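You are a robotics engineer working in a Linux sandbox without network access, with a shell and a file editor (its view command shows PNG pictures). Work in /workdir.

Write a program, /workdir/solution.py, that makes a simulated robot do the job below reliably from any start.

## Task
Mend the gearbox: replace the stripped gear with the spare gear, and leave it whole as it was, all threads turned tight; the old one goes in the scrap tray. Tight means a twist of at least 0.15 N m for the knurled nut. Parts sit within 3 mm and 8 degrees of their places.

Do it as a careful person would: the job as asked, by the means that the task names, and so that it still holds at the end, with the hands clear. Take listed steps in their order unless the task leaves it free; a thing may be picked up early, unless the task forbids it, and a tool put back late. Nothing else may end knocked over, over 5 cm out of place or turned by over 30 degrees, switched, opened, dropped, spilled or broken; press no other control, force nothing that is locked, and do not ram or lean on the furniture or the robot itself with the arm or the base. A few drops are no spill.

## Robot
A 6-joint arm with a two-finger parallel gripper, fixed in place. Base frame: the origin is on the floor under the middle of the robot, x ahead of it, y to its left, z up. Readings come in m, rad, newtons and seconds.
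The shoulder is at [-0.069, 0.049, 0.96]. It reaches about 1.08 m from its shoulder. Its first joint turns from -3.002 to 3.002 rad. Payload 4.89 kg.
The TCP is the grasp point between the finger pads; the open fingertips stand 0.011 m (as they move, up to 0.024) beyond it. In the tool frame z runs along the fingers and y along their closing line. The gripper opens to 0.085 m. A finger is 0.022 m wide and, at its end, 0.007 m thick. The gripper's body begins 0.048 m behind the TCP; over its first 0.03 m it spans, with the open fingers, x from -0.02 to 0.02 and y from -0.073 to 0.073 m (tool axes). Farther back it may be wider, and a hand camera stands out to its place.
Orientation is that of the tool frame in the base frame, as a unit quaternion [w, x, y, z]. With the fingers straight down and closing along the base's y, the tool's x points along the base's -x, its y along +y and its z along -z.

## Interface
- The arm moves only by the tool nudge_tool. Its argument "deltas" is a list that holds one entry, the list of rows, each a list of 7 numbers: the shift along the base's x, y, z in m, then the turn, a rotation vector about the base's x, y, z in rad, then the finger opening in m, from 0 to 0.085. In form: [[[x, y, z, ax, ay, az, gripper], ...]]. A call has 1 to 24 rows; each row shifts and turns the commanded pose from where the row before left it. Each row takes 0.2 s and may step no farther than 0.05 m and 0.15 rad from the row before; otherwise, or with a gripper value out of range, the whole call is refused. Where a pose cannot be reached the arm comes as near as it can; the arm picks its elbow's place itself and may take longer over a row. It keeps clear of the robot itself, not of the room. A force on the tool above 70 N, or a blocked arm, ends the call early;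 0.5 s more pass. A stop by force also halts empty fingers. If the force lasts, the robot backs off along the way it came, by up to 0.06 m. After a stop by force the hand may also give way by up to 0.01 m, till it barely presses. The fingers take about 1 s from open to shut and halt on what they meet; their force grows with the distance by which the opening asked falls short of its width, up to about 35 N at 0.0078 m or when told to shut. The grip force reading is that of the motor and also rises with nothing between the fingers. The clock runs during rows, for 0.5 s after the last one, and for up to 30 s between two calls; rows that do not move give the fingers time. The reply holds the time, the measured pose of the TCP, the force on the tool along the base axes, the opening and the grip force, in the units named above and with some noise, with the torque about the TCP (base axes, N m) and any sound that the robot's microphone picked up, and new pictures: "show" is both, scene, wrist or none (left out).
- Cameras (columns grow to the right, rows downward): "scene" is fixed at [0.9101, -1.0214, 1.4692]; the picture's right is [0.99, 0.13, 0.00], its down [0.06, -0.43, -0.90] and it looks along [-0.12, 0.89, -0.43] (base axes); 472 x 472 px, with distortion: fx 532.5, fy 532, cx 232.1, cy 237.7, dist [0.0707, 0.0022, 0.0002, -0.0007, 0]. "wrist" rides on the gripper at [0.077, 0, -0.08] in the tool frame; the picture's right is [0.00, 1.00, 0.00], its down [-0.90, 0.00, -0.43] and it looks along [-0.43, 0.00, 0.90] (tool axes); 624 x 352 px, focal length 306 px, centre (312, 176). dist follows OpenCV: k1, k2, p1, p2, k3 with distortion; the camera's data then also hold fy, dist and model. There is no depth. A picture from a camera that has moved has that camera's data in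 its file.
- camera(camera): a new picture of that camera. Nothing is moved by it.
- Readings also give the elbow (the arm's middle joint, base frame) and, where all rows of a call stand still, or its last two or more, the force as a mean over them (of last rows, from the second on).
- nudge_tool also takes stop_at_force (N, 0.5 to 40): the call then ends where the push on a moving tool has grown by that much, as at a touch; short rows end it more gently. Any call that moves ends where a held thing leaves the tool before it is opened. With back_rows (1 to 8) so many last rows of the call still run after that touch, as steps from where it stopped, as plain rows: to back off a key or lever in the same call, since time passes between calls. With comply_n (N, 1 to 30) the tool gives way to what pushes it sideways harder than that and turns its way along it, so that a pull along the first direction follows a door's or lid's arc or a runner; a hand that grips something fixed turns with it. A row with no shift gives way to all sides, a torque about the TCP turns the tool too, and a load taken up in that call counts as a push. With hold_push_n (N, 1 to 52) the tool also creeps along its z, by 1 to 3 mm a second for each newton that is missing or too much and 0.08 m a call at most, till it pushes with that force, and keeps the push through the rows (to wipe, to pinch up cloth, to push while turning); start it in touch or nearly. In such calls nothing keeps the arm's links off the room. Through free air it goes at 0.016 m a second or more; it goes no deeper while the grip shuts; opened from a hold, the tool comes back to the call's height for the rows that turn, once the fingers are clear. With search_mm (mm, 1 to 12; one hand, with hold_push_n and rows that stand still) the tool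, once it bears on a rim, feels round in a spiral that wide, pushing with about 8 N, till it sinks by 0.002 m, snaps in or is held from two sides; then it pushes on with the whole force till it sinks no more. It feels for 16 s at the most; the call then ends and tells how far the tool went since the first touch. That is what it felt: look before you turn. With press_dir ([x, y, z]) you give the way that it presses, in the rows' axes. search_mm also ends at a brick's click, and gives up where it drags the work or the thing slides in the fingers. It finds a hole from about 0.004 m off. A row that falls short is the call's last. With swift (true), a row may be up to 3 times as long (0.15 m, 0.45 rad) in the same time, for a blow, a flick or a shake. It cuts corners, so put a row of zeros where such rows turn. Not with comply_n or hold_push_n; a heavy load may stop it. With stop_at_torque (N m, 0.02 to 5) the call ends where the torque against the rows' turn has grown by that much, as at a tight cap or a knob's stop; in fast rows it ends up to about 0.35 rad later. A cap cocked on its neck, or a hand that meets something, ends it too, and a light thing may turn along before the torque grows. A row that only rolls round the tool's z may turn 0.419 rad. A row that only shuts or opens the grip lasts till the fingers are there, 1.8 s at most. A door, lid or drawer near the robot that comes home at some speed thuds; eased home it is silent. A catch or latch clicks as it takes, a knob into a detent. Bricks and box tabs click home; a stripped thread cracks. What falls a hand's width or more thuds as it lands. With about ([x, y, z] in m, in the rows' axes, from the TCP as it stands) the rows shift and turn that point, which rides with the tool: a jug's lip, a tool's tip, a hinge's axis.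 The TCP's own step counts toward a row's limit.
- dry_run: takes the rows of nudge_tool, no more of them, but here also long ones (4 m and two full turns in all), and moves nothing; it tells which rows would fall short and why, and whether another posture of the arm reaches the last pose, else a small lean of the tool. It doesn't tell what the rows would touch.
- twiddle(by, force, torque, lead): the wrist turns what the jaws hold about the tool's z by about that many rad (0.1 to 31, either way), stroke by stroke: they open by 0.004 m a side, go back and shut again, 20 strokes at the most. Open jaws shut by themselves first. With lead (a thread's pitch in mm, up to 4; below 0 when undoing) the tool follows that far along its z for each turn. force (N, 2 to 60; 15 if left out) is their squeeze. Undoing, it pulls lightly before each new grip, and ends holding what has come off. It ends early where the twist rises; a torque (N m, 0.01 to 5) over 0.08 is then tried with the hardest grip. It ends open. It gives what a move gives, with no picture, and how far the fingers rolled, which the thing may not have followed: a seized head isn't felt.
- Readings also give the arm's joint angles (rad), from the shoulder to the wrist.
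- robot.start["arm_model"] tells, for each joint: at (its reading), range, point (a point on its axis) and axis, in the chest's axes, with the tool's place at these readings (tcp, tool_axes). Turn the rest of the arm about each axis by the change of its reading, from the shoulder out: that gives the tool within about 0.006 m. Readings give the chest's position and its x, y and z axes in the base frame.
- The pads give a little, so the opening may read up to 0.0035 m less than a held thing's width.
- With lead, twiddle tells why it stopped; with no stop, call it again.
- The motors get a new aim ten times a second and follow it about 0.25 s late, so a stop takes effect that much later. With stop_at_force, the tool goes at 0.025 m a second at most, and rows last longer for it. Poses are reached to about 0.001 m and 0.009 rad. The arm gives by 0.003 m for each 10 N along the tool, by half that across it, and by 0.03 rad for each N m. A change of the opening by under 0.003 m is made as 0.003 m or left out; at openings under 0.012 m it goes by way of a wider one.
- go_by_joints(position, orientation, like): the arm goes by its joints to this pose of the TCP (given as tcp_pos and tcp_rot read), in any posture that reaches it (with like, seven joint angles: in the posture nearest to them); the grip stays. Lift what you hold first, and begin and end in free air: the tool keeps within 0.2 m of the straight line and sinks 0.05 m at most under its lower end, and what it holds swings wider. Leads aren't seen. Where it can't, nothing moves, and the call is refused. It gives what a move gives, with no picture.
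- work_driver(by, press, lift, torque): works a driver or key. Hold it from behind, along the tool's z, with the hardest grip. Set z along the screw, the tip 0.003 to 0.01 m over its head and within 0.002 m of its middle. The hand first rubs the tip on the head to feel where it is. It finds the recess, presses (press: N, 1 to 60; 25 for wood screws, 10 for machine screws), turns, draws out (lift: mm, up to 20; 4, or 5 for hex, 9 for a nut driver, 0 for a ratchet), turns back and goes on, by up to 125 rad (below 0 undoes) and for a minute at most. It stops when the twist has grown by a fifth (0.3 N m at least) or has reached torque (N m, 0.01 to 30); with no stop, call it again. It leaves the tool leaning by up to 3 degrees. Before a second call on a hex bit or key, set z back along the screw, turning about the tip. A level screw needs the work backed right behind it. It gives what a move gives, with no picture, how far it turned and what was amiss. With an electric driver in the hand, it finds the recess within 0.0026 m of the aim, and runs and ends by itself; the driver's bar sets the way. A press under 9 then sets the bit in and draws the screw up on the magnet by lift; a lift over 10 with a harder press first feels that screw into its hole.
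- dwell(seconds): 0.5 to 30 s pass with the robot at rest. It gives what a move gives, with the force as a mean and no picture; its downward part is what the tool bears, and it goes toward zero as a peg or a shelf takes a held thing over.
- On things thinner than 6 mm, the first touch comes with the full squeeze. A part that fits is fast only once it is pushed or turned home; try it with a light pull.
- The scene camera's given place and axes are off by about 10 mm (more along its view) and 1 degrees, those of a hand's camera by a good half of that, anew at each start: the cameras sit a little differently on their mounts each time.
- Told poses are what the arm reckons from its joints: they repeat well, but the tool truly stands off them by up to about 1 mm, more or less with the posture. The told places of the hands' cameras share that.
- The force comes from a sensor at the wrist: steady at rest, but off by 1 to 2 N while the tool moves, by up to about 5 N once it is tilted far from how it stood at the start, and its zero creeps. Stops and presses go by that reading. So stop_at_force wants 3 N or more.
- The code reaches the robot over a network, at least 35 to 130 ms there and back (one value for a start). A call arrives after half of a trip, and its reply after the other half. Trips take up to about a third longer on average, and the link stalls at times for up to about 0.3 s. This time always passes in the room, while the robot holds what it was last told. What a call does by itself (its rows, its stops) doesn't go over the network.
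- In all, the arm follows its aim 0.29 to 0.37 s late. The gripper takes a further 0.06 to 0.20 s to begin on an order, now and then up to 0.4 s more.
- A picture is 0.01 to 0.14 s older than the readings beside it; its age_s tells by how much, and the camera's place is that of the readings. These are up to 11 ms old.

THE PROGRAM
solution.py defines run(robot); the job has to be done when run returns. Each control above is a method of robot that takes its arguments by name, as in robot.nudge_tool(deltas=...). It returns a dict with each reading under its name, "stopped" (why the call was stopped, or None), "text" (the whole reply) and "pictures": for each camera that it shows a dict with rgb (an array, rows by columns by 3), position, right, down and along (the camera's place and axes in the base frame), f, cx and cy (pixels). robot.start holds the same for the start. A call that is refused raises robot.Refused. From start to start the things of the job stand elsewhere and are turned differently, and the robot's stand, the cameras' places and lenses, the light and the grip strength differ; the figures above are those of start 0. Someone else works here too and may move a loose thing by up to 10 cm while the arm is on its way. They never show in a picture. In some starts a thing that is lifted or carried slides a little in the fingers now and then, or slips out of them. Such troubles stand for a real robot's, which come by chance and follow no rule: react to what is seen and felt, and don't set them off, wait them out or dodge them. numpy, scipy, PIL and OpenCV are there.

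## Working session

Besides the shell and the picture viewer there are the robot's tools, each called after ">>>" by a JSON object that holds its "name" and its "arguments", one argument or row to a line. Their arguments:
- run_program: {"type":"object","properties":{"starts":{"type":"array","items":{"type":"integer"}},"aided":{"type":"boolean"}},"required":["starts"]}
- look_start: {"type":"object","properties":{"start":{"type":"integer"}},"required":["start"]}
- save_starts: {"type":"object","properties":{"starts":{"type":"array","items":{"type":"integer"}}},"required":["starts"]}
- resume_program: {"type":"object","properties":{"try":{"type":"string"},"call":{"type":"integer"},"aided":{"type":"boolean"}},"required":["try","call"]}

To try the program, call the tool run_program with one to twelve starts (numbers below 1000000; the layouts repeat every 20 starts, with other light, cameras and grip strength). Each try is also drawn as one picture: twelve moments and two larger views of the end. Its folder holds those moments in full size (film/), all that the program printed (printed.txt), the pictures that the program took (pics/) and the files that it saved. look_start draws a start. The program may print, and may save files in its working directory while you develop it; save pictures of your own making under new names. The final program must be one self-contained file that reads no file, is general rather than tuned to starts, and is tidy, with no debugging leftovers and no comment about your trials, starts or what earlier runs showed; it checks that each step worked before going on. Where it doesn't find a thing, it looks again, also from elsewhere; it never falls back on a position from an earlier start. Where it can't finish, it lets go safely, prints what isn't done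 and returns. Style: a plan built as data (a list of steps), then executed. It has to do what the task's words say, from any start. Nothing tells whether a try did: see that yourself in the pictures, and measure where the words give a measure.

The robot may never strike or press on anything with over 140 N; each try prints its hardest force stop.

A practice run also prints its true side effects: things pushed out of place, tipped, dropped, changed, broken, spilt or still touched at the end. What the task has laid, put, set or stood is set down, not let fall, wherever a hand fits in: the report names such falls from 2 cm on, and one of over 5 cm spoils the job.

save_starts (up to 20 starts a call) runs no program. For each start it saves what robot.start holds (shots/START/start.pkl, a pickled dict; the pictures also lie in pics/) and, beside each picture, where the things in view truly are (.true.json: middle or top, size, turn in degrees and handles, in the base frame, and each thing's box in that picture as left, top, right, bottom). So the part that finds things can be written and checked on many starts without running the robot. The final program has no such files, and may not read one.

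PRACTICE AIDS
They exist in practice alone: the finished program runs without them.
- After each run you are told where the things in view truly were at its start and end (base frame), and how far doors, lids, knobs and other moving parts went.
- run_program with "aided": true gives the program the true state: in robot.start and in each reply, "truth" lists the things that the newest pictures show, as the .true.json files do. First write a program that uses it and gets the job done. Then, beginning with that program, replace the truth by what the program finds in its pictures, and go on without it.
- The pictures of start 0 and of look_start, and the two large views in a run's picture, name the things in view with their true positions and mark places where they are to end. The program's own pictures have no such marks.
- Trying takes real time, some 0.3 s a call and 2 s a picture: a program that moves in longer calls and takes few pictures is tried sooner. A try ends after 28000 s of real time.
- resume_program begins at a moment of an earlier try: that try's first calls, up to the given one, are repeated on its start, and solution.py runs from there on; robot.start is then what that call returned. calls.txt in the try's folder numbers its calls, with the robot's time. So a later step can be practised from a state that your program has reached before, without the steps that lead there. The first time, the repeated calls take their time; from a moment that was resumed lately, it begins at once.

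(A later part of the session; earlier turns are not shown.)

```bash
cd /workdir && cat src/f_job.py
```

```text
# ------------------------------------------------------------------------------ job

CLEAR = 0.1  # what is carried at this height over the bench passes over the gearbox
TIGHT = 0.2  # N m, with a margin for the sensor


@dataclass(eq=False)
class Thing:
    name: str
    kind: Kind
    seat: np.ndarray = None  # its place in the gearbox
    pin_top: float = 0.0  # the top of the pins that it slides over
    fitted: bool = False
    stands: float = 0.0  # how high over the bench it may stand, if not on it
    pose: Pose = None  # where it was last seen lying


class Job:
    """What is known of the bench, and the steps that are done on it."""

    def __init__(self, robot):
        self.arm = Arm(robot)
        self.things = {thing.name: thing for thing in (
            Thing('first nut', NUT, np.array([STUD, 0, NUT_SEAT]), STUD_TOP, fitted=True),
            Thing('second nut', NUT, np.array([-STUD, 0, NUT_SEAT]), STUD_TOP, fitted=True),
            Thing('bridge', BRIDGE, BRIDGE_SEAT * UP, STUD_TOP, fitted=True),
            Thing('stripped gear', STRIPPED_GEAR, GEAR_SEAT * UP, AXLE_TOP, fitted=True),
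            Thing('spare gear', SPARE_GEAR, GEAR_SEAT * UP, AXLE_TOP, stands=BLOCK_TOP),
            Thing('scrap tray', TRAY))}
        self.gearbox, self.bench = None, BENCH
        self.held, self.grip = None, None  # the part in the fingers and its pose in the hand's frame
        self.mount, self.gain = np.zeros(6), None
        self.bench_map = None
        scene = robot.start['pictures']['scene']
        eye, along = np.array(scene['position']), np.array(scene['along'])
        self.ahead = bearing(eye + along * min((BENCH - eye[2]) / min(along[2], -0.01), 1.5))

    # Looking

    def look(self):
        """Takes a picture, and notes from it how the held part sits and where the bench is free."""
        picture, arm = self.arm.picture(), self.arm
        if self.gain is None:
            rgb = np.asarray(picture['rgb'], float).reshape(-1, 3)
            orange = (rgb[:, 0] > 1.25 * rgb[:, 1]) & (rgb[:, 1] > 1.3 * rgb[:, 2])
            self.gain = WOOD / np.median(rgb[orange], 0) if orange.mean() > 0.15 else None
        view = View(picture, self.mount, 1.0 if self.gain is None else self.gain, [(arm.hand, fingers(arm.width))])
        if arm.holding:
            pose = locate(view, self.held.kind, [arm.hand @ self.grip], 0.006)
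            if pose:
                self.grip = arm.hand.inverse() @ pose
            view.screens.append((arm.hand @ self.grip, self.held.kind.shape.solids))
        if self.bench_map:
            self.bench_map.note(view)
        return view

    def look_from(self, hand):
        self.travel(hand)
        return self.look()

    def outlooks(self, last):
        """Poses from which to search: over where a thing was last, then over the whole bench."""
        if last:
            towards = self.gearbox.p - last.p
            middle = last.p + towards * min(0.08 / max(np.linalg.norm(towards), 0.01), 1)
            yield level(at_height(middle - 0.05 * heading(bearing(middle)), self.bench + 0.22), bearing(middle))
        for swing, out in ((0, 0.76), (0.35, 0.72), (-0.35, 0.68), (0, 0.6), (0.8, 0.68), (-0.8, 0.68)):
            way = self.ahead + swing
            yield Pose(at_height(out * heading(way), self.bench + 0.36), turn(way, -0.1))

    def search(self, name, kind, last, heights, shun=()):
        """Looks for a thing from one outlook after another."""
        if not self.arm.holding:
            self.arm.opening = WIDE
        for outlook in self.outlooks(last):
            view = self.look_from(outlook)
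            height = view.camera.p[2] - self.bench
            middle = view.camera([0, 0, height / -view.camera.R[2, 2]])
            guesses = [level(middle + z * UP, last.yaw if last else 0.0) for z in heights]
            pose = locate(view, kind, guesses, height, PI, 0.004, shun)
            if pose:
                return pose
        raise Setback(f'the {name} is nowhere to be seen')

    def assembly(self):
        """The gearbox as it looks with the parts that are on it now."""
        kind = CASING
        for part in self.things.values():
            if part.fitted:
                kind = replace(kind, shape=kind.shape.joined(part.kind.shape, part.seat))
                if part.kind is BRIDGE:
                    kind = replace(kind, tint=BRIDGE.tint, marks=BRIDGE.marks + part.seat)
        return kind

    def along(self, quarters=0):
        """The yaw of a hand that faces along the gearbox, or a quarter turn from that, and away from the robot."""
        ahead = bearing(self.gearbox.p)
        return ahead + wrap(self.gearbox.yaw + quarters * PI / 2 - ahead, PI)

    def sight_gearbox(self, hand_of):
        """Measures the gearbox from the pose that hand_of gives; if it has been moved, finds it first."""
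        for _ in range(3):
            view = self.look_from(hand_of())
            pose = locate(view, self.assembly(), [self.gearbox], 0.012)
            if pose and apart(pose.p, self.gearbox.p) < 0.008:
                self.gearbox = pose
                return view
            pose = pose or self.search('gearbox', self.assembly(), self.gearbox, [0])
            self.gearbox = level(at_height(pose.p, self.bench), pose.yaw)
        raise Setback('the gearbox does not show clearly')

    def sight_thing(self, thing, hand_of):
        """Finds a loose thing from beside the pose that hand_of gives."""
        shun = [other.pose.p if other.pose else self.gearbox(other.seat) for other in self.things.values()
                if other is not thing and other.kind is thing.kind]
        for _ in range(4):
            if thing.pose:
                hand = hand_of()
                aside = 0.05 * np.sign(hand.inverse()(self.gearbox.p)[1]) * hand.R[:, 1]
                view = self.look_from(hand.moved(aside))
                pose = locate(view, thing.kind, self.rests(thing), 0.02, 0.1, 0.003, shun)
                if pose:
                    thing.pose = pose
                    return view
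            thing.pose = self.search(thing.name, thing.kind, thing.pose, {0, thing.stands}, shun)
        raise Setback(f'the {thing.name} does not show clearly')

    def rests(self, thing):
        return [Pose(at_height(thing.pose.p, self.bench + z), thing.pose.R) for z in {0, thing.stands}]

    def calibrate(self):
        """Learns how the camera sits on the hand by looking at the gearbox from several sides."""
        kind, across = self.assembly(), self.along(1)
        marks = np.array([middle for middle, *_ in kind.shape.bores])
        start, views, pixels = self.gearbox, [], []

        def misses(x):
            for view in views:
                view.set_mount(x[4:])
            places = start.changed([*x[:3], 0, 0, x[3]])(marks)
            return np.concatenate([(view.project(places) - seen).ravel() for view, seen in zip(views, pixels)] +
                                  [0.3 * x[4:] / MOUNT_LOOSE, [0.3 * (start.p[2] + x[2] - BENCH) / 0.002]])

        for shift, height, quarters, lean in ((0, 0.2, 0, 0), (0, 0.13, 0, 0), (0, 0.13, 1, 0), (0.05, 0.13, 0, 0.3),
                                              (0, 0.13, -1, 0), (-0.05, 0.13, 0, 0)):
            view = self.look_from(Pose(self.gearbox([shift, 0, height]), turn(across + quarters * PI / 2, -lean)))
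            pose = locate(view, kind, [self.gearbox.moved(z * UP) for z in (0, 0.006, -0.006)], 0.03, 0.04, 0.005)
            if not pose:
                raise Setback('the gearbox does not show clearly')
            views.append(view)
            pixels.append(view.project(pose(marks)))
            x = least_squares(misses, np.zeros(10), x_scale=0.01).x
            self.gearbox, self.mount = start.changed([*x[:3], 0, 0, x[3]]), x[4:]
        self.gearbox, share = fit(views, kind.shape, self.gearbox, play(kind, 0.002), self.mount)
        if share < 0.6:
            raise Setback('the pictures of the gearbox do not agree')
        self.bench = self.gearbox.p[2]

    # Moving

    def travel(self, hand):
        hang = max(TIP, -self.grip.p[2]) if self.arm.holding else TIP
        self.arm.travel(hand, self.bench + CLEAR + hang)

    def hand_on(self, kind, place, yaw, lean=0.0):
        """The hand's pose for holding a part that stands at the place."""
        corner = Pose(place + kind.tips * UP - (FINGER - 0.016 * lean) * heading(yaw), turn(yaw, -lean))
        return corner.changed([FINGER, 0, TIP, 0, 0, 0])

    def hand_for(self, place, yaw):
        """The hand's pose that puts the held part level at the place; yaw is the hand's."""
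        return level(place, yaw + self.grip.yaw) @ self.grip.inverse()

    def height(self):
        """How high over the bench the held part's underside is."""
        return self.arm.hand(self.grip.p)[2] - self.bench

    def reach_round(self, part, hand):
        """Brings the open fingers down beside a part."""
        arm = self.arm
        arm.opening = part.kind.width + 0.014
        for goal in (hand.moved(0.03 * UP), hand):
            if arm.feel(goal) and arm.hand.p[2] > hand.p[2] + 0.002:
                raise Setback('the fingers met something on the way down')
        arm.settle(Pose(at_height(hand.p, max(hand.p[2], arm.hand.p[2] - 0.001)), hand.R), 0.0005)

    def lift(self, part, pose, rise):
        """Grips a part that lies at the pose and draws it straight up."""
        arm = self.arm
        arm.shut(part.kind.width)
        grip = arm.hand.inverse() @ pose
        self.held, self.grip = part, Pose(grip.p * [1, 0, 1], grip.R)
        if arm.feel(arm.hand.moved(rise * UP), 0.003, 8):
            raise Setback(f'the {part.name} sticks')
        part.fitted, part.pose = False, level(at_height(pose.p, self.bench), pose.yaw)

    def let_go(self):
        """Opens the fingers and draws them up and away from the part."""
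        arm = self.arm
        arm.open(self.held.kind.width + 0.014)
        self.travel(arm.hand)

    def take_out(self, part):
        """Takes a part off the gearbox."""
        def hand_of():
            return self.hand_on(part.kind, self.gearbox(part.seat), self.along(part.kind is NUT))

        self.sight_gearbox(hand_of)
        self.reach_round(part, hand_of())
        seat = self.gearbox(part.seat)
        if part.kind is NUT:
            self.unscrew(part)
            seat = self.arm.hand.p - (TIP + NUT.tips) * UP
        self.lift(part, level(seat, self.gearbox.yaw), self.bench + part.pin_top + 0.004 - seat[2])

    def pick_up(self, part):
        """Picks up a part that lies loose, with the hand leaning as far as the reach asks."""
        def hand_of():
            pose = part.pose
            yaw = pose.yaw + wrap(self.along() - self.gearbox.yaw) if part.kind.period else bearing(pose.p)
            for lean in np.arange(0, 0.5, 0.06):
                hand = self.hand_on(part.kind, pose.p, yaw, lean)
                if self.arm.reaches(hand.moved(0.03 * UP)):
                    return hand
            raise Setback(f'the {part.name} is out of reach')

        arm = self.arm
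        arm.opening = 0.06
        first = self.sight_thing(part, hand_of)
        over = hand_of().moved(0.035 * UP)
        self.travel(over)
        if arm.feel(over):
            raise Setback('the hand met something on the way down')
        second = self.look()
        pose = locate(second, part.kind, [part.pose], 0.012, 0.05, 0.003)
        if pose:
            part.pose, share = triangulate([first, second], part.kind, [part.pose, pose])
        if not pose or share < 0.45:
            raise Setback(f'the {part.name} is no longer where it was')
        self.reach_round(part, hand_of())
        self.lift(part, part.pose, 0.026 if part.stands else 0.005)

    def take(self, part):
        if part.fitted:
            self.take_out(part)
        else:
            self.pick_up(part)

    def free_spot(self):
        """The nearest place and yaw where the held part can lie, away from the gearbox and the other things."""
        kind, spots = self.held.kind, self.bench_map
        taken = [(thing.pose, thing.kind.shape.solids[0].half, 0.02) for thing in self.things.values()
                 if thing.pose and thing is not self.held]
        room = spots.room([(self.gearbox, (STUD, 0), 0.06), *taken])
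        farthest = self.arm.drawn_in(level(at_height(0.98 * heading(self.ahead), self.bench + 0.13), self.ahead))
        beyond = np.linalg.norm(spots.places[..., :2], axis=-1) - apart(farthest.p, (0, 0)) + 0.03
        near = np.linalg.norm(spots.places - self.arm.hand.p, axis=-1) + 100 * np.maximum(beyond, 0)
        half, choices = kind.shape.solids[0].half[0] - 0.012, []
        for angle in (0, 0.3, -0.3, 0.6, -0.6):
            yaw = self.along() + angle if kind.period else self.ahead
            least = np.min([spots.shifted(room, way * heading(yaw)) for way in np.linspace(-max(half, 0.04), half, 5)], 0)
            cost = near + 20 * np.maximum(0.045 - least, 0) + 0.03 * abs(angle)
            best = np.unravel_index(cost.argmin(), cost.shape)
            choices.append((cost[best], yaw, least[best], spots.places[best]))
        _, yaw, least, place = min(choices, key=lambda choice: choice[0])
        if least < 0.02:
            raise Setback('there is no free place on the bench')
        return place, yaw

    def set_down(self, place, yaw):
        """Stands the held part at the place; tells whether it came down as far as it should."""
        arm, part = self.arm, self.held
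        self.travel(self.hand_for(place, yaw))
        if not arm.feel(self.hand_for(place + 0.012 * UP, yaw)):
            arm.feel(self.hand_for(place - 0.005 * UP, yaw), 0.0012)
        if self.height() > place[2] - self.bench + 0.008:
            return False
        part.pose, part.stands = level(place, (arm.hand @ self.grip).yaw), place[2] - self.bench
        self.let_go()
        return True

    def put_aside(self):
        for _ in range(3):
            place, yaw = self.free_spot()
            if self.set_down(place, yaw):
                return
            self.bench_map.shunned.append((level(place), (0, 0), 0.02))
        raise Setback('there is no free place on the bench')

    def slide_on(self, rest):
        """Lowers the held part over its pins until it rests at that height."""
        arm, part = self.arm, self.held

        def hand_at(height, shift=0.0):
            place = self.gearbox(at_height(part.seat, height)) + shift
            if part.kind.period:
                return level(place, self.gearbox.yaw) @ self.grip.inverse()
            return self.hand_for(place, self.along(part.kind is NUT))

        aside = self.sight_gearbox(lambda: hand_at(CLEAR).changed([0, 0.04, 0, 0, 0, 0]))
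        above = self.sight_gearbox(lambda: hand_at(CLEAR))
        self.gearbox, _ = fit([aside, above], self.assembly().shape, self.gearbox, play(CASING))
        arm.feel(hand_at(part.pin_top + 0.008))
        for shift in [0.0, *around(0.0014, 0)]:
            arm.settle(hand_at(part.pin_top + 0.0025, shift))
            for twist in (0, 0.08, -0.16, 0.24, -0.32):
                if twist:
                    arm.feel(arm.hand.moved(0.001 * UP))
                    arm.roll_by(twist)
                arm.feel(arm.hand.moved((rest - 0.003 - self.height()) * UP), 0.0012)
                if self.height() < rest + 0.0018:
                    return
                if self.height() > part.pin_top - 0.002 or part.kind is not SPARE_GEAR:
                    break
            arm.feel(arm.hand.moved((part.pin_top + 0.0025 - self.height()) * UP), 0.003, 8)
        raise Setback(f'the {part.name} does not go on')

    # Screwing

    def stroke(self, place, way, **guard):
        """Turns a nut that stands at the place as far as the wrist rolls; way is 1 to tighten and -1 to undo."""
        arm = self.arm
        arm.roll_by(-way * ROLL - arm.roll)
        arm.settle(self.hand_on(NUT, place, arm.hand.yaw), 0.0005)
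        arm.shut(NUT.width)
        stopped = arm.roll_by(way * ROLL - arm.roll, PITCH, **guard)
        arm.open(NUT.width + 0.01)
        return stopped

    def unscrew(self, nut):
        """Undoes the nut that the fingers stand round, and ends holding it."""
        for height in np.arange(NUT_SEAT, THREAD_TOP - PITCH / 2, PITCH * ROLL / PI):
            self.stroke(self.gearbox(at_height(nut.seat, height)), -1)
        self.arm.roll_by(ROLL - 0.5 - self.arm.roll)
        for _ in range(3):
            if 'come off' in self.arm.twiddle(by=-31, force=20, torque=0.6, lead=-1000 * PITCH):
                return
        raise Setback(f'the {nut.name} does not come off')

    def run_down(self, nut):
        """Turns a nut that stands on its stud until it meets the bridge."""
        for count in range(11):
            height = max(THREAD_TOP - count * PITCH * ROLL / PI, NUT_SEAT)
            if self.stroke(self.gearbox(at_height(nut.seat, height)), 1, stop_at_torque=0.12):
                return
        raise Setback(f'the {nut.name} does not take the thread')

    def tighten(self):
        """Twists the nut between the fingers in small steps until it is felt to be tight."""
        arm = self.arm
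        for _ in range(3):
            arm.roll_by(-1.0 - arm.roll)
            slack = arm.twist
            arm.shut(NUT.width)
            for _ in range(15):
                arm.roll_by(0.06)
                if arm.twist - slack >= TIGHT:
                    return
            arm.open(NUT.width + 0.01)
            arm.twiddle(by=6, force=30, torque=0.3, lead=1000 * PITCH)
        raise Setback('the nut does not get tight')

    # The steps of the plan

    def survey(self):
        self.gearbox, self.mount, self.bench_map = None, np.zeros(6), None
        self.gearbox = self.search('gearbox', self.assembly(), None, [0])
        self.ahead = bearing(self.gearbox.p)
        self.calibrate()
        self.bench_map = BenchMap(self.gearbox.p)
        for thing in self.things.values():
            if not thing.fitted:
                thing.pose = self.search(thing.name, thing.kind, None, {0, thing.stands})
        self.look_from(level(at_height(self.gearbox.p - 0.15 * heading(self.ahead), self.bench + 0.28), self.ahead))

    def remove(self, part):
        self.take(part)
        self.put_aside()
        if not locate(self.look(), part.kind, [part.pose], 0.01):
            raise Setback(f'the {part.name} does not lie where it was put')

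    def scrap(self, part):
        tray = self.things['scrap tray']
        self.take(part)
        self.sight_thing(tray, lambda: level(at_height(tray.pose.p, self.bench + 0.16), bearing(tray.pose.p)).changed([-0.02, 0, 0, 0, 0, 0]))
        place = at_height(tray.pose.p, self.bench + TRAY_FLOOR)
        if not self.set_down(place, bearing(place)):
            raise Setback('the gear met something over the tray')
        if not locate(self.look(), part.kind, [part.pose], 0.03):
            raise Setback(f'the {part.name} does not lie in the tray')

    def fit_part(self, part):
        self.take(part)
        self.slide_on(part.seat[2])
        part.fitted, part.pose = True, None
        self.let_go()
        self.check_seated(part, self.look())

    def screw_on(self, nut):
        if not nut.fitted:
            self.take(nut)
            self.slide_on(THREAD_TOP)
            nut.fitted, nut.pose = True, None
            self.arm.open(NUT.width + 0.01)
        self.run_down(nut)
        self.tighten()
        self.let_go()
        self.arm.roll_by(-self.arm.roll)
        self.check_seated(nut, self.sight_gearbox(lambda: level(self.gearbox(nut.seat), self.along(1))))

    def check_seated(self, part, view):
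        seat = level(self.gearbox(part.seat), self.gearbox.yaw)
        others = [solid for solid in self.assembly().shape.solids]
        pose = locate(view, part.kind, [seat], 0.004)
        if not pose or apart(pose.p, seat.p) > 0.003:
            print('NOT SEATED?', part.name, pose and pose.p - seat.p)

    def withdraw(self):
        self.arm.opening = WIDE
        self.look_from(next(self.outlooks(None)))

    def recover(self):
        """Gets the hand empty and clear."""
        arm = self.arm
        if arm.holding:
            self.put_aside()
        else:
            arm.open(max(arm.width, 0.035))
            self.travel(arm.hand)
```

```bash
cd /workdir && cat src/g_plan.py devhooks.py dev.py show.py; ls; ls runs
```

```text
# ----------------------------------------------------------------------------- plan

PLAN = [
    ('find the gearbox, the spare gear and the scrap tray', Job.survey),
    ('unscrew the first nut', Job.remove, 'first nut'),
    ('unscrew the second nut', Job.remove, 'second nut'),
    ('lift off the bridge', Job.remove, 'bridge'),
    ('put the stripped gear in the scrap tray', Job.scrap, 'stripped gear'),
    ('put the spare gear on the axle', Job.fit_part, 'spare gear'),
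    ('put the bridge back', Job.fit_part, 'bridge'),
    ('screw the first nut tight', Job.screw_on, 'first nut'),
    ('screw the second nut tight', Job.screw_on, 'second nut'),
    ('take the hand away', Job.withdraw),
]
TRIES = 4


def carry_out(job, words, action, *names):
    """Does one step, starting it afresh after a setback; tells whether it got done."""
    for attempt in range(TRIES):
        try:
            if attempt:
                job.recover()
            action(job, *(job.things[name] for name in names))
            return True
        except (Setback, job.arm.robot.Refused) as trouble:
            print(f'Trying to {words}: {trouble}.')
    return False


def run(robot):
    job = Job(robot)
    for done, step in enumerate(PLAN):
        if not carry_out(job, *step):
            carry_out(job, 'let go', Job.recover)
            print('Not done:', '; '.join(words for words, *_ in PLAN[done:]) + '.')
            return
    print('The gearbox is mended.')


# ---- development hooks (not part of the final program)
import pickle as _pk, time as _tm, traceback as _tb, sys as _sys
_LOG=[]; _F=open('dev.txt','w'); _S={'t':0,'job':None,'truth':None}
def _w(*a): print(f"[{_S['t']:.1f}]",*a,file=_F,flush=True)
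def _r(v,k=1000,n=1): return (np.asarray(v,float)*k).round(n).tolist()
def _callers():
    f=_sys._getframe(2); out=[]
    while f and f.f_code.co_name!='carry_out':
        if not f.f_code.co_name.startswith(('_','<')) and f.f_code.co_name not in('send','read'): out.append(f.f_code.co_name)
        f=f.f_back
    return '<'.join(out[:4])
_read0=Arm.read
def _read(self,reply):
    _S['t']=reply['time_s']; _S['reply']=reply
    if reply.get('truth'): _S['truth']=reply['truth']
    _w('   ',_callers(),_r(reply['tcp_pos']),'q7',reply['joint angles'][6],'w',reply['width'],'gf',reply['grip_force'],'F',reply['force'],'Tz',reply['ft_torque'][2],str(reply.get('stopped') or '')[:70])
    return _read0(self,reply)
Arm.read=_read
_look0=Job.look
def _look(self):
    _S['job']=self
    before=self.grip if self.arm.holding else None
    v=_look0(self); r=_S['reply']
    _LOG.append(dict(tag=_callers(),t=_S['t'],pic=r['pictures']['wrist'],truth=r.get('truth'),pos=r['tcp_pos'],rot=r['tcp_rot'],width=r['width'],mount=self.mount.copy(),gain=self.gain,bench=self.bench,
        gearbox=self.gearbox and (self.gearbox.p,self.gearbox.R),held=self.arm.holding and self.held.name,grip=before and (before.p,before.R),fitted=[t.name for t in self.things.values() if t.fitted],
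        poses={t.name:(t.pose.p,t.pose.R) for t in self.things.values() if t.pose}))
    _w('LOOK',len(_LOG)-1,_callers(),'' if before is None else f'grip {_r(before.p)} -> {_r(self.grip.p)} yaw {self.grip.yaw:.3f} tilt {self.grip.tilt:.3f}')
    for o in r.get('truth') or []:
        key=(o['name'],tuple(o.get('centre',o.get('top'))),o.get('yaw'),o.get('tilt'))
        if key not in _S.setdefault('seen',set()):
            _S['seen'].add(key); _w('      TRUE',*key, ('in hand '+str(_r(self.arm.hand.inverse()(key[1])))) if apart(key[1],self.arm.hand.p)<0.03 and abs(key[1][2]-self.arm.hand.p[2])<0.05 else '')
    return v
Job.look=_look
_rate0=rate
def rate(view,kind,pose,share):
    m=_rate0(view,kind,pose,share); _S.setdefault('rates',[]).append(f'{m:.2f}({share:.2f})'); return m
_locate0=locate
def locate(view,kind,guesses,reach,*a,**k):
    _S['rates']=[]; t=_tm.process_time(); p=_locate0(view,kind,guesses,reach,*a,**k)
    _w('  locate',kind.tint.__name__,len(kind.shape.solids),f'reach {reach:.3f}',*_S['rates'],'->',p and (_r(p.p),round(math.degrees(p.yaw),2),'off',_r(p.p-guesses[0].p),'tilt',round(p.tilt,2)),f'{_tm.process_time()-t:.1f}s'); return p
_tri0=triangulate
def triangulate(*a):
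    p,s=_tri0(*a); _w('  triangulate',_r(p.p),round(s,2)); return p,s
_cal0=Job.calibrate
def _cal(self):
    try: _cal0(self)
    finally: _w('MOUNT',_r(self.mount),'gearbox',_r(self.gearbox.p),math.degrees(self.gearbox.yaw))
Job.calibrate=_cal
_carry0=carry_out
def carry_out(job,words,*a):
    _w('STEP',words); ok=_carry0(job,words,*a); _S.setdefault('times',[]).append(round(_S['t'])); return ok
_init0=Setback.__init__
def _sinit(self,*a): _w('SETBACK',*a); Exception.__init__(self,*a)
Setback.__init__=_sinit
_run0=run
def run(robot):
    try: _run0(robot)
    except Exception: print(_tb.format_exc()[-900:]); _w(_tb.format_exc())
    finally: _pk.dump(_LOG,open('log.pkl','wb')); print('times',_S.get('times'))
import pickle,glob,sys,os,time
for _f in sorted(glob.glob('/workdir/src/[a-z]_*.py')): exec(compile(open(_f).read(),_f,'exec'))
np.set_printoptions(precision=2,suppress=True,linewidth=200)
def load(d): return pickle.load(open(f'/workdir/runs/{d}/log.pkl','rb'))
def hand_of(l):
    w,x,y,z=l['rot']; return Pose(np.array(l['pos']),Rotation.from_quat([x,y,z,w]).as_matrix()@np.diag([-1.,1,-1]))
def gain_of(l):
    rgb=l['pic']['rgb'].reshape(-1,3).astype(float); w=rgb[(rgb[:,0]>1.25*rgb[:,1])&(rgb[:,1]>1.3*rgb[:,2])]
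    return WOOD/np.median(w,0)
def view_of(l,mount,gain=None): return View(l['pic'],mount,gain_of(l) if gain is None else gain,[(hand_of(l),fingers(l['width']))])
def draw(view,items,scale=2,mask=False,text=''):
    im=cv2.resize(np.clip(view.rgb,0,255).astype(np.uint8)[:,:,::-1],None,fx=scale,fy=scale,interpolation=cv2.INTER_CUBIC).copy()
    for shape,pose in items:
        pts,px,ac=view.outline(shape,pose)
        for p,q in zip(pts,px):
            cv2.circle(im,tuple(np.round(((q+0.5)*scale-0.5)*16).astype(int)),12,(0,0,255) if p['bore'] else (0,255,0) if p['colour'].any() else (255,255,0),-1,cv2.LINE_AA,4)
    if mask:
        u,v=np.meshgrid(np.arange(624),np.arange(352)); d=np.stack([(u-view.centre[0])/view.focus[0],(v-view.centre[1])/view.focus[1],1+0*u],-1)
        m=cv2.resize(view.in_sight(view.camera(d*0.3)).astype(np.uint8),None,fx=scale,fy=scale,interpolation=0)
        im[cv2.morphologyEx(m,cv2.MORPH_GRADIENT,np.ones((2,2)))>0]=(255,0,255)
    cv2.putText(im,text,(5,20),0,0.6,(0,255,255),2)
    return im
def sheet(ims,cols=2,name='s'):
    h=max(i.shape[0] for i in ims); w=max(i.shape[1] for i in ims)
    ims=[np.pad(i,((0,h-i.shape[0]),(0,w-i.shape[1]),(0,0))) for i in ims]
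    while len(ims)%cols: ims.append(ims[0]*0)
    cv2.imwrite(f'/workdir/tmp/{name}.png',np.vstack([np.hstack(ims[k:k+cols]) for k in range(0,len(ims),cols)]))
import sys,pickle,cv2,numpy as np
L=pickle.load(open(sys.argv[1],'rb')); idx=[int(x) for x in sys.argv[2].split(',')] if sys.argv[2]!='all' else range(len(L)); s=float(sys.argv[3]); cols=int(sys.argv[4]) if len(sys.argv)>4 else 2
ims=[]
for i in idx:
    im=cv2.resize(L[i]['pic']['rgb'][:,:,::-1],(int(624*s),int(352*s)),interpolation=cv2.INTER_CUBIC); cv2.putText(im,f"{i} {L[i]['tag']}",(5,20),0,0.7,(0,255,255),2); ims.append(im)
while len(ims)%cols: ims.append(ims[0]*0)
cv2.imwrite('tmp/s.png',np.vstack([np.hstack(ims[k:k+cols]) for k in range(0,len(ims),cols)]))
build.sh
dev.py
devhooks.py
lib_explore.py
old
pics
runs
shots
show.py
solution.py
src
start0
t1.py
t10.py
t11.py
t12.py
t13.py
t2.py
t3.py
t4.py
t5.py
t6.py
t7.py
t8.py
t9.py
tmp
topview.py
002_start1
003_start0
004_start0
005_start0
006_start0
007_start1
007_start2
008_start22
008_start23
008_start24
008_start25
008_start26
008_start27
008_start28
008_start29
008_start31
008_start33
008_start35
008_start39
009_start0
010_start0
011_start0
012_start0
013_start0
014_start0
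015_start40
015_start43
015_start51
015_start55
```

```bash
cd /workdir && ls runs/015_start55 runs/015_start55/film; cat runs/015_start55/printed.txt; grep -n -E "STEP|SETBACK|LOOK|locate|TRUE|MOUNT|triang" runs/015_start55/dev.txt | cut -c1-220 | tail -n 150
```

```text
runs/015_start55:
calls.txt
dev.txt
film
film.png
log.pkl
pics
printed.txt
solution.py

runs/015_start55/film:
00_0s.png
01_36s.png
02_70s.png
03_114s.png
04_173s.png
05_245s.png
06_302s.png
07_415s.png
08_645s.png
09_803s.png
10_962s.png
11_1085s.png
Trying to put the spare gear on the axle: the spare gear is no longer where it was.
Trying to put the bridge back: the gearbox does not show clearly.
Trying to put the bridge back: the gearbox does not show clearly.
Trying to put the bridge back: it slipped out of the fingers.
Trying to put the bridge back: the bridge is nowhere to be seen.
Not done: put the bridge back; screw the first nut tight; screw the second nut tight; take the hand away.
times [49, 159, 275, 301, 331, 391, 1082, 1085]
323:[415.8]   locate grey 12 reach 0.294 0.00(0.25) 0.01(0.17) 0.02(0.22) -> None 5.9s
326:[425.4]   locate blue 1 reach 0.006 0.54(0.80) -> ([598.4, 472.8, 1084.4], 38.56, 'off', [0.3, 0.0, 0.0], 'tilt', 0.09) 0.1s
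327:[425.4] LOOK 31 look_from<search<sight_gearbox<slide_on grip [0.4, 0.2, -24.8] -> [0.6, 0.0, -24.8] yaw -0.001 tilt 0.010
328:[425.4]       TRUE gearbox bridge (0.597, 0.472, 1.089) 38.0 5 in hand [-0.5, 0.2, -20.0]
329:[425.4]   locate grey 12 reach 0.426 0.06(0.55) 0.07(0.34) 0.05(0.32) -> None 26.9s
332:[456.5]   locate blue 1 reach 0.006 0.57(0.80) -> ([379.6, 615.5, 1084.5], 58.33, 'off', [0.3, -0.2, -0.0], 'tilt', 0.09) 0.1s
333:[456.5] LOOK 32 look_from<search<sight_gearbox<slide_on grip [0.6, 0.0, -24.8] -> [0.6, -0.3, -24.8] yaw 0.000 tilt 0.010
334:[456.5]       TRUE gearbox bridge (0.379, 0.614, 1.089) 58.0 5 in hand [-0.5, -0.6, -20.1]
335:[456.5]   locate grey 12 reach 0.426 0.43(0.76) 0.04(0.30) 0.04(0.24) -> ([727.9, 579.4, 749.1], -26.18, 'off', [262.3, -180.5, -0.0], 'tilt', 0.0) 58.8s
338:[492.3]   locate blue 1 reach 0.006 0.62(0.93) -> ([727.6, 580.2, 848.5], -26.13, 'off', [-0.3, 1.6, 0.0], 'tilt', 0.0) 0.1s
339:[492.3] LOOK 33 look_from<sight_gearbox<slide_on<fit_part grip [0.6, -0.3, -24.8] -> [-0.3, 1.0, -24.8] yaw -0.002 tilt 0.010
340:[492.3]       TRUE gearbox bridge (0.727, 0.58, 0.853) -26.0 0 in hand [-0.8, 0.5, -20.3]
341:[492.3]   locate grey 12 reach 0.012 0.00(0.49) 0.00(0.58) 0.07(0.36) -> None 0.1s
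344:[496.1]   locate blue 1 reach 0.006 0.67(0.94) -> ([689.3, 549.1, 945.0], 38.16, 'off', [1.3, -0.2, -0.0], 'tilt', 0.01) 0.1s
345:[496.1] LOOK 34 look_from<search<sight_gearbox<slide_on grip [-0.3, 1.0, -24.8] -> [0.6, 0.0, -24.8] yaw -0.000 tilt 0.010
346:[496.1]       TRUE gearbox bridge (0.689, 0.549, 0.95) 38.0 1 in hand [0.2, 0.2, -19.8]
347:[496.1]   locate grey 12 reach 0.295 0.00(0.26) 0.02(0.21) 0.01(0.15) -> None 5.3s
350:[505.1]   locate blue 1 reach 0.006 0.55(0.80) -> ([598.9, 473.3, 1084.2], 38.55, 'off', [-0.1, -0.0, -0.0], 'tilt', 0.1) 0.1s
351:[505.1] LOOK 35 look_from<search<sight_gearbox<slide_on grip [0.6, 0.0, -24.8] -> [0.5, 0.0, -24.8] yaw 0.001 tilt 0.010
352:[505.1]       TRUE gearbox bridge (0.598, 0.472, 1.089) 38.0 6 in hand [-0.5, -0.5, -19.9]
353:[505.1]   locate grey 12 reach 0.425 0.04(0.40) 0.07(0.36) 0.03(0.20) -> None 26.2s
356:[535.5]   locate blue 1 reach 0.006 0.58(0.81) -> ([379.3, 615.5, 1084.6], 58.66, 'off', [0.2, -0.1, 0.0], 'tilt', 0.1) 0.1s
357:[535.5] LOOK 36 look_from<search<sight_gearbox<slide_on grip [0.5, 0.0, -24.8] -> [0.6, -0.2, -24.8] yaw -0.000 tilt 0.010
358:[535.5]       TRUE gearbox bridge (0.378, 0.614, 1.089) 59.0 6 in hand [-0.9, 0.1, -20.2]
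359:[535.5]   locate grey 12 reach 0.426 0.45(0.78) 0.07(0.31) 0.03(0.23) -> ([728.0, 579.5, 748.8], -26.17, 'off', [263.1, -181.5, -0.3], 'tilt', 0.0) 55.1s
362:[571.3]   locate blue 1 reach 0.006 0.58(0.86) -> ([727.9, 580.6, 849.2], -26.13, 'off', [-0.2, 1.2, -0.0], 'tilt', 0.0) 0.1s
363:[571.3] LOOK 37 look_from<sight_gearbox<slide_on<fit_part grip [0.6, -0.2, -24.8] -> [-0.2, 0.8, -24.7] yaw -0.000 tilt 0.010
364:[571.3]       TRUE gearbox bridge (0.728, 0.58, 0.854) -26.0 0 in hand [0.2, 0.2, -20.0]
365:[571.3]   locate grey 12 reach 0.012 0.00(0.59) 0.08(0.35) -> None 0.1s
368:[575.0]   locate blue 1 reach 0.006 0.65(0.91) -> ([689.0, 549.0, 944.3], 38.05, 'off', [0.6, 0.1, 0.0], 'tilt', 0.01) 0.1s
369:[575.0] LOOK 38 look_from<search<sight_gearbox<slide_on grip [-0.2, 0.8, -24.7] -> [0.4, 0.5, -24.7] yaw -0.000 tilt 0.010
370:[575.0]       TRUE gearbox bridge (0.689, 0.548, 0.949) 38.0 1 in hand [-0.2, -0.3, -20.0]
371:[575.0]   locate grey 12 reach 0.294 0.00(0.25) 0.02(0.19) 0.01(0.14) -> None 5.2s
374:[583.9]   locate blue 1 reach 0.006 0.50(0.75) -> ([598.4, 473.1, 1084.3], 38.48, 'off', [0.5, -0.2, -0.0], 'tilt', 0.1) 0.1s
375:[583.9] LOOK 39 look_from<search<sight_gearbox<slide_on grip [0.4, 0.5, -24.7] -> [0.6, 0.0, -24.8] yaw 0.001 tilt 0.010
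376:[583.9]       TRUE gearbox bridge (0.597, 0.472, 1.089) 38.0 6 in hand [-0.6, 0.0, -19.9]
377:[583.9]   locate grey 12 reach 0.425 0.05(0.51) 0.06(0.31) 0.03(0.18) -> None 26.7s
380:[614.9]   locate blue 1 reach 0.006 0.16(0.39) -> None 0.1s
381:[614.9] LOOK 40 look_from<search<sight_gearbox<slide_on grip [0.6, 0.0, -24.8] -> [0.6, 0.0, -24.8] yaw 0.001 tilt 0.010
382:[614.9]       TRUE gearbox bridge (0.379, 0.614, 1.086) 58.0 6 in hand [-0.9, 0.0, -23.3]
383:[614.9]   locate grey 12 reach 0.425 0.44(0.78) 0.06(0.28) 0.06(0.28) -> ([728.0, 579.4, 748.8], -26.14, 'off', [260.7, -182.3, -0.3], 'tilt', 0.0) 58.1s
384:[614.9] SETBACK the gearbox does not show clearly
392:[662.0] LOOK 41 look_from<sight_thing<pick_up<take 
393:[662.0]       TRUE gearbox bridge (0.569, 0.555, 0.754) -43.0 0 
394:[662.0]   locate blue 1 reach 0.020 0.64(0.84) 0.34(0.68) 0.23(0.55) -> ([569.7, 556.2, 749.9], -43.46, 'off', [-0.3, 2.2, 0.8], 'tilt', 0.0) 0.3s
398:[668.0] LOOK 42 pick_up<take<fit_part 
399:[668.0]   locate blue 1 reach 0.012 0.66(0.86) -> ([569.8, 555.8, 749.2], -43.35, 'off', [0.1, -0.4, -0.8], 'tilt', 0.0) 0.2s
400:[668.0]   triangulate [569.7, 555.9, 749.5] 0.84
407:[678.8]   locate blue 1 reach 0.006 0.59(0.88) -> ([734.2, 605.9, 850.0], -26.31, 'off', [0.7, 0.7, 0.0], 'tilt', 0.0) 0.1s
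408:[678.8] LOOK 43 look_from<sight_gearbox<slide_on<fit_part grip [0.1, 0.0, -24.9] -> [0.5, 1.0, -24.9] yaw 0.003 tilt 0.000
409:[678.8]       TRUE gearbox bridge (0.734, 0.605, 0.854) -26.0 0 in hand [0.6, 0.1, -20.9]
410:[678.8]   locate grey 12 reach 0.012 0.22(0.68) -> ([727.0, 578.8, 749.1], -26.22, 'off', [-1.0, -0.6, 0.0], 'tilt', 0.0) 0.1s
413:[681.1]   locate blue 1 reach 0.006 0.51(0.78) -> ([727.2, 578.7, 849.3], -25.88, 'off', [0.1, 0.1, -0.0], 'tilt', 0.0) 0.1s
414:[681.1] LOOK 44 look_from<sight_gearbox<slide_on<fit_part grip [0.5, 1.0, -24.9] -> [0.5, 1.1, -24.9] yaw 0.000 tilt 0.000
415:[681.1]       TRUE gearbox bridge (0.727, 0.578, 0.854) -26.0 0 in hand [0.6, 0.4, -20.3]
416:[681.1]   locate grey 12 reach 0.012 0.00(0.58) -> None 0.1s
419:[684.9]   locate blue 1 reach 0.006 0.56(0.82) -> ([688.1, 548.3, 944.0], 38.17, 'off', [0.8, -0.8, -0.0], 'tilt', 0.0) 0.1s
420:[684.9] LOOK 45 look_from<search<sight_gearbox<slide_on grip [0.5, 1.1, -24.9] -> [0.7, 0.0, -24.9] yaw 0.002 tilt 0.000
421:[684.9]       TRUE gearbox bridge (0.688, 0.548, 0.948) 38.0 0 in hand [0.4, -0.2, -20.9]
422:[684.9]   locate grey 12 reach 0.293 0.02(0.22) 0.02(0.24) 0.01(0.20) -> None 5.6s
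425:[694.2]   locate blue 1 reach 0.006 0.60(0.87) -> ([600.0, 473.1, 1084.1], 38.54, 'off', [0.6, 0.4, -0.0], 'tilt', 0.1) 0.1s
426:[694.2] LOOK 46 look_from<search<sight_gearbox<slide_on grip [0.7, 0.0, -24.9] -> [1.4, -0.1, -25.0] yaw 0.001 tilt 0.000
427:[694.2]       TRUE gearbox bridge (0.599, 0.472, 1.089) 38.0 6 in hand [0.4, -0.4, -20.0]
428:[694.2]   locate grey 12 reach 0.426 0.05(0.51) 0.07(0.34) 0.05(0.49) -> None 29.4s
431:[728.0]   locate blue 1 reach 0.006 0.56(0.80) -> ([379.8, 616.0, 1084.3], 58.26, 'off', [-0.1, -0.3, -0.0], 'tilt', 0.1) 0.1s
432:[728.0] LOOK 47 look_from<search<sight_gearbox<slide_on grip [1.4, -0.1, -25.0] -> [1.1, -0.2, -25.0] yaw 0.001 tilt 0.000
433:[728.0]       TRUE gearbox bridge (0.379, 0.615, 1.089) 58.0 6 in hand [0.3, -0.1, -20.2]
434:[728.0]   locate grey 12 reach 0.426 0.46(0.79) 0.04(0.28) 0.05(0.23) -> ([727.4, 579.2, 749.1], -26.25, 'off', [260.9, -179.9, 0.0], 'tilt', 0.0) 60.1s
437:[763.8]   locate blue 1 reach 0.006 0.53(0.81) -> ([726.9, 580.5, 848.9], -25.78, 'off', [0.1, 1.5, 0.0], 'tilt', 0.01) 0.1s
438:[763.8] LOOK 48 look_from<sight_gearbox<slide_on<fit_part grip [1.1, -0.2, -25.0] -> [0.6, 1.2, -25.0] yaw -0.000 tilt 0.000
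439:[763.8]       TRUE gearbox bridge (0.726, 0.58, 0.853) -26.0 0 in hand [0.0, 0.4, -20.9]
440:[763.8]   locate grey 12 reach 0.012 0.00(0.62) 0.00(0.49) 0.06(0.35) -> None 0.1s
443:[767.6]   locate blue 1 reach 0.006 0.64(0.90) -> ([689.9, 549.4, 944.1], 38.04, 'off', [1.4, -0.5, -0.0], 'tilt', 0.01) 0.1s
444:[767.6] LOOK 49 look_from<search<sight_gearbox<slide_on grip [0.6, 1.2, -25.0] -> [1.4, 0.0, -25.0] yaw -0.000 tilt 0.000
445:[767.6]       TRUE gearbox bridge (0.69, 0.549, 0.949) 38.0 0 in hand [1.2, -0.3, -20.1]
446:[767.6]   locate grey 12 reach 0.295 0.00(0.16) 0.02(0.19) 0.01(0.15) -> None 5.9s
449:[777.2]   locate blue 1 reach 0.006 0.56(0.83) -> ([599.1, 473.4, 1084.2], 38.45, 'off', [-0.0, 0.3, 0.0], 'tilt', 0.1) 0.1s
450:[777.2] LOOK 50 look_from<search<sight_gearbox<slide_on grip [1.4, 0.0, -25.0] -> [1.5, 0.3, -25.0] yaw 0.002 tilt 0.000
451:[777.2]   locate grey 12 reach 0.425 0.04(0.38) 0.07(0.35) 0.03(0.20) -> None 25.6s
454:[807.1]   locate blue 1 reach 0.006 0.56(0.79) -> ([380.1, 616.5, 1084.6], 58.57, 'off', [0.3, -0.6, 0.0], 'tilt', 0.1) 0.1s
455:[807.1] LOOK 51 look_from<search<sight_gearbox<slide_on grip [1.5, 0.3, -25.0] -> [1.2, -0.3, -25.0] yaw 0.001 tilt 0.000
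456:[807.1]       TRUE gearbox bridge (0.379, 0.616, 1.089) 59.0 6 in hand [0.6, 0.3, -20.5]
457:[807.1]   locate grey 12 reach 0.426 0.43(0.77) 0.13(0.47) 0.15(0.51) -> ([727.5, 579.2, 749.4], -26.32, 'off', [261.0, -183.3, 0.3], 'tilt', 0.0) 52.7s
460:[842.9]   locate blue 1 reach 0.006 0.53(0.80) -> ([728.0, 580.3, 849.4], -26.51, 'off', [0.0, 1.4, 0.0], 'tilt', 0.0) 0.1s
461:[842.9] LOOK 52 look_from<sight_gearbox<slide_on<fit_part grip [1.2, -0.3, -25.0] -> [0.6, 0.9, -25.0] yaw 0.002 tilt 0.000
462:[842.9]       TRUE gearbox bridge (0.727, 0.58, 0.854) -27.0 0 in hand [-0.2, 0.2, -20.4]
463:[842.9]   locate grey 12 reach 0.012 0.00(0.59) 0.07(0.36) -> None 0.1s
466:[846.6]   locate blue 1 reach 0.006 0.63(0.90) -> ([688.8, 548.7, 944.2], 38.39, 'off', [1.3, -0.2, -0.0], 'tilt', 0.0) 0.1s
467:[846.6] LOOK 53 look_from<search<sight_gearbox<slide_on grip [0.6, 0.9, -25.0] -> [1.5, -0.1, -25.0] yaw 0.002 tilt 0.000
468:[846.6]       TRUE gearbox bridge (0.688, 0.548, 0.949) 38.0 0 in hand [0.5, -0.1, -20.2]
469:[846.6]   locate grey 12 reach 0.294 0.00(0.24) 0.01(0.16) 0.01(0.15) -> None 4.6s
472:[854.9]   locate blue 1 reach 0.006 0.56(0.82) -> ([600.3, 473.8, 1084.5], 38.86, 'off', [-0.3, 0.0, 0.0], 'tilt', 0.1) 0.1s
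473:[854.9] LOOK 54 look_from<search<sight_gearbox<slide_on grip [1.5, -0.1, -25.0] -> [1.3, 0.1, -24.9] yaw 0.001 tilt 0.000
474:[854.9]       TRUE gearbox bridge (0.599, 0.473, 1.089) 39.0 6 in hand [0.2, 0.3, -20.3]
475:[854.9]   locate grey 12 reach 0.426 0.05(0.48) 0.07(0.36) 0.03(0.19) -> None 23.4s
478:[882.6]   locate blue 1 reach 0.006 0.55(0.80) -> ([378.9, 616.3, 1084.2], 58.15, 'off', [0.2, 0.0, 0.0], 'tilt', 0.1) 0.1s
479:[882.6] LOOK 55 look_from<search<sight_gearbox<slide_on grip [1.3, 0.1, -24.9] -> [1.4, -0.1, -24.9] yaw 0.001 tilt 0.000
480:[882.6]       TRUE gearbox bridge (0.378, 0.615, 1.088) 58.0 6 in hand [0.2, 0.0, -20.9]
481:[882.6]   locate grey 12 reach 0.425 0.43(0.77) 0.04(0.30) 0.05(0.23) -> ([727.2, 579.5, 749.5], -26.33, 'off', [261.7, -181.1, 0.4], 'tilt', 0.0) 48.9s
482:[882.6] SETBACK the gearbox does not show clearly
490:[929.7] LOOK 56 look_from<sight_thing<pick_up<take 
491:[929.7]       TRUE gearbox bridge (0.569, 0.555, 0.754) -44.0 0 
492:[929.7]   locate blue 1 reach 0.020 0.61(0.81) 0.34(0.68) 0.22(0.53) -> ([569.3, 555.8, 750.1], -43.67, 'off', [-0.7, 1.8, 1.0], 'tilt', 0.0) 0.3s
496:[935.6] LOOK 57 pick_up<take<fit_part 
497:[935.6]   locate blue 1 reach 0.012 0.65(0.85) -> ([569.5, 555.1, 749.5], -43.65, 'off', [0.1, -0.7, -0.6], 'tilt', 0.0) 0.2s
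498:[935.6]   triangulate [569.5, 555.2, 749.4] 0.79
508:[949.5]   locate blue 1 reach 0.006 0.59(0.87) -> ([733.6, 605.2, 849.8], -26.2, 'off', [0.5, 0.5, -0.0], 'tilt', 0.01) 0.1s
509:[949.5] LOOK 58 look_from<sight_gearbox<slide_on<fit_part grip [0.2, 0.0, -24.6] -> [0.4, 0.7, -24.6] yaw 0.001 tilt 0.002
510:[949.5]       TRUE gearbox bridge (0.733, 0.605, 0.854) -26.0 1 in hand [-0.0, 0.3, -20.4]
511:[949.5]   locate grey 12 reach 0.012 0.35(0.69) -> ([726.8, 578.5, 749.1], -26.25, 'off', [-0.4, -1.0, 0.0], 'tilt', 0.0) 0.1s
514:[951.9]   locate blue 1 reach 0.006 0.53(0.81) -> ([726.2, 579.0, 849.2], -26.25, 'off', [-0.3, 0.6, 0.0], 'tilt', 0.0) 0.1s
515:[951.9] LOOK 59 look_from<sight_gearbox<slide_on<fit_part grip [0.4, 0.7, -24.6] -> [-0.1, 1.1, -24.6] yaw -0.000 tilt 0.002
516:[951.9]       TRUE gearbox bridge (0.726, 0.578, 0.854) -26.0 0 in hand [0.1, 0.1, -19.8]
517:[951.9]   locate grey 12 reach 0.012 0.00(0.65) -> None 0.1s
520:[955.9]   locate blue 1 reach 0.006 0.64(0.92) -> ([688.7, 548.4, 944.6], 38.19, 'off', [1.6, 0.1, 0.0], 'tilt', 0.0) 0.1s
521:[955.9] LOOK 60 look_from<search<sight_gearbox<slide_on grip [-0.1, 1.1, -24.6] -> [1.2, 0.2, -24.6] yaw 0.000 tilt 0.002
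522:[955.9]   locate grey 12 reach 0.294 0.00(0.24) 0.00(0.22) 0.01(0.19) -> None 5.4s
525:[965.0]   locate blue 1 reach 0.006 0.48(0.72) -> ([599.8, 473.5, 1084.8], 38.62, 'off', [0.2, -0.1, 0.0], 'tilt', 0.1) 0.1s
526:[965.0] LOOK 61 look_from<search<sight_gearbox<slide_on grip [1.2, 0.2, -24.6] -> [1.3, -0.0, -24.6] yaw 0.001 tilt 0.002
527:[965.0]   locate grey 12 reach 0.426 0.05(0.51) 0.07(0.35) 0.03(0.20) -> None 28.6s
530:[997.9]   locate blue 1 reach 0.006 0.55(0.78) -> ([378.8, 616.0, 1084.6], 58.5, 'off', [0.1, -0.2, -0.0], 'tilt', 0.1) 0.1s
531:[997.9] LOOK 62 look_from<search<sight_gearbox<slide_on grip [1.3, -0.0, -24.6] -> [1.2, -0.2, -24.6] yaw -0.000 tilt 0.002
532:[997.9]       TRUE gearbox bridge (0.378, 0.615, 1.089) 58.0 6 in hand [0.3, -0.0, -20.0]
533:[997.9]   locate grey 12 reach 0.425 0.44(0.77) 0.04(0.30) 0.06(0.45) -> ([727.6, 579.4, 749.0], -26.18, 'off', [263.0, -181.2, -0.1], 'tilt', 0.0) 59.9s
536:[1033.7]   locate blue 1 reach 0.006 0.59(0.89) -> ([727.7, 580.5, 849.0], -26.05, 'off', [-0.3, 1.2, -0.0], 'tilt', 0.0) 0.1s
537:[1033.7] LOOK 63 look_from<sight_gearbox<slide_on<fit_part grip [1.2, -0.2, -24.6] -> [0.4, 0.8, -24.6] yaw -0.001 tilt 0.002
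538:[1033.7]       TRUE gearbox bridge (0.727, 0.58, 0.854) -26.0 0 in hand [-0.0, 0.0, -19.6]
539:[1033.7]   locate grey 12 reach 0.012 0.00(0.59) -> None 0.1s
541:[1036.5] SETBACK it slipped out of the fingers
546:[1043.1] LOOK 64 look_from<sight_thing<pick_up<take 
547:[1043.1]       TRUE metal gear (0.751, 0.566, 0.798) -25.0 0 
548:[1043.1]       TRUE spare gear (0.726, 0.578, 0.799) -143.0 0 
549:[1043.1]       TRUE gearbox bridge (0.729, 0.511, 0.789) 77.0 152 
550:[1043.1]   locate blue 1 reach 0.020 -> None 0.1s
553:[1047.2] LOOK 65 look_from<search<sight_thing<pick_up 
554:[1047.2]   locate blue 1 reach 0.294 0.14(0.41) 0.11(0.37) 0.09(0.30) -> None 3.3s
557:[1053.0] LOOK 66 look_from<search<sight_thing<pick_up 
558:[1053.0]   locate blue 1 reach 0.426 0.21(0.54) 0.12(0.36) 0.10(0.41) -> None 1.4s
561:[1057.7] LOOK 67 look_from<search<sight_thing<pick_up 
562:[1057.7]   locate blue 1 reach 0.426 0.18(0.55) 0.13(0.44) 0.13(0.42) -> None 1.2s
565:[1063.2] LOOK 68 look_from<search<sight_thing<pick_up 
566:[1063.2]   locate blue 1 reach 0.425 0.22(0.56) 0.25(0.62) 0.13(0.40) -> None 1.9s
569:[1068.1] LOOK 69 look_from<search<sight_thing<pick_up 
570:[1068.1]   locate blue 1 reach 0.426 0.15(0.41) 0.17(0.49) 0.16(0.57) -> None 1.6s
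573:[1074.1] LOOK 70 look_from<search<sight_thing<pick_up 
574:[1074.1]   locate blue 1 reach 0.426 -> None 0.1s
578:[1081.8] LOOK 71 look_from<search<sight_thing<pick_up 
579:[1081.8]   locate blue 1 reach 0.425 0.04(0.38) 0.06(0.42) 0.07(0.44) -> None 1.3s
580:[1081.8] SETBACK the bridge is nowhere to be seen
581:[1081.8] STEP let go
```

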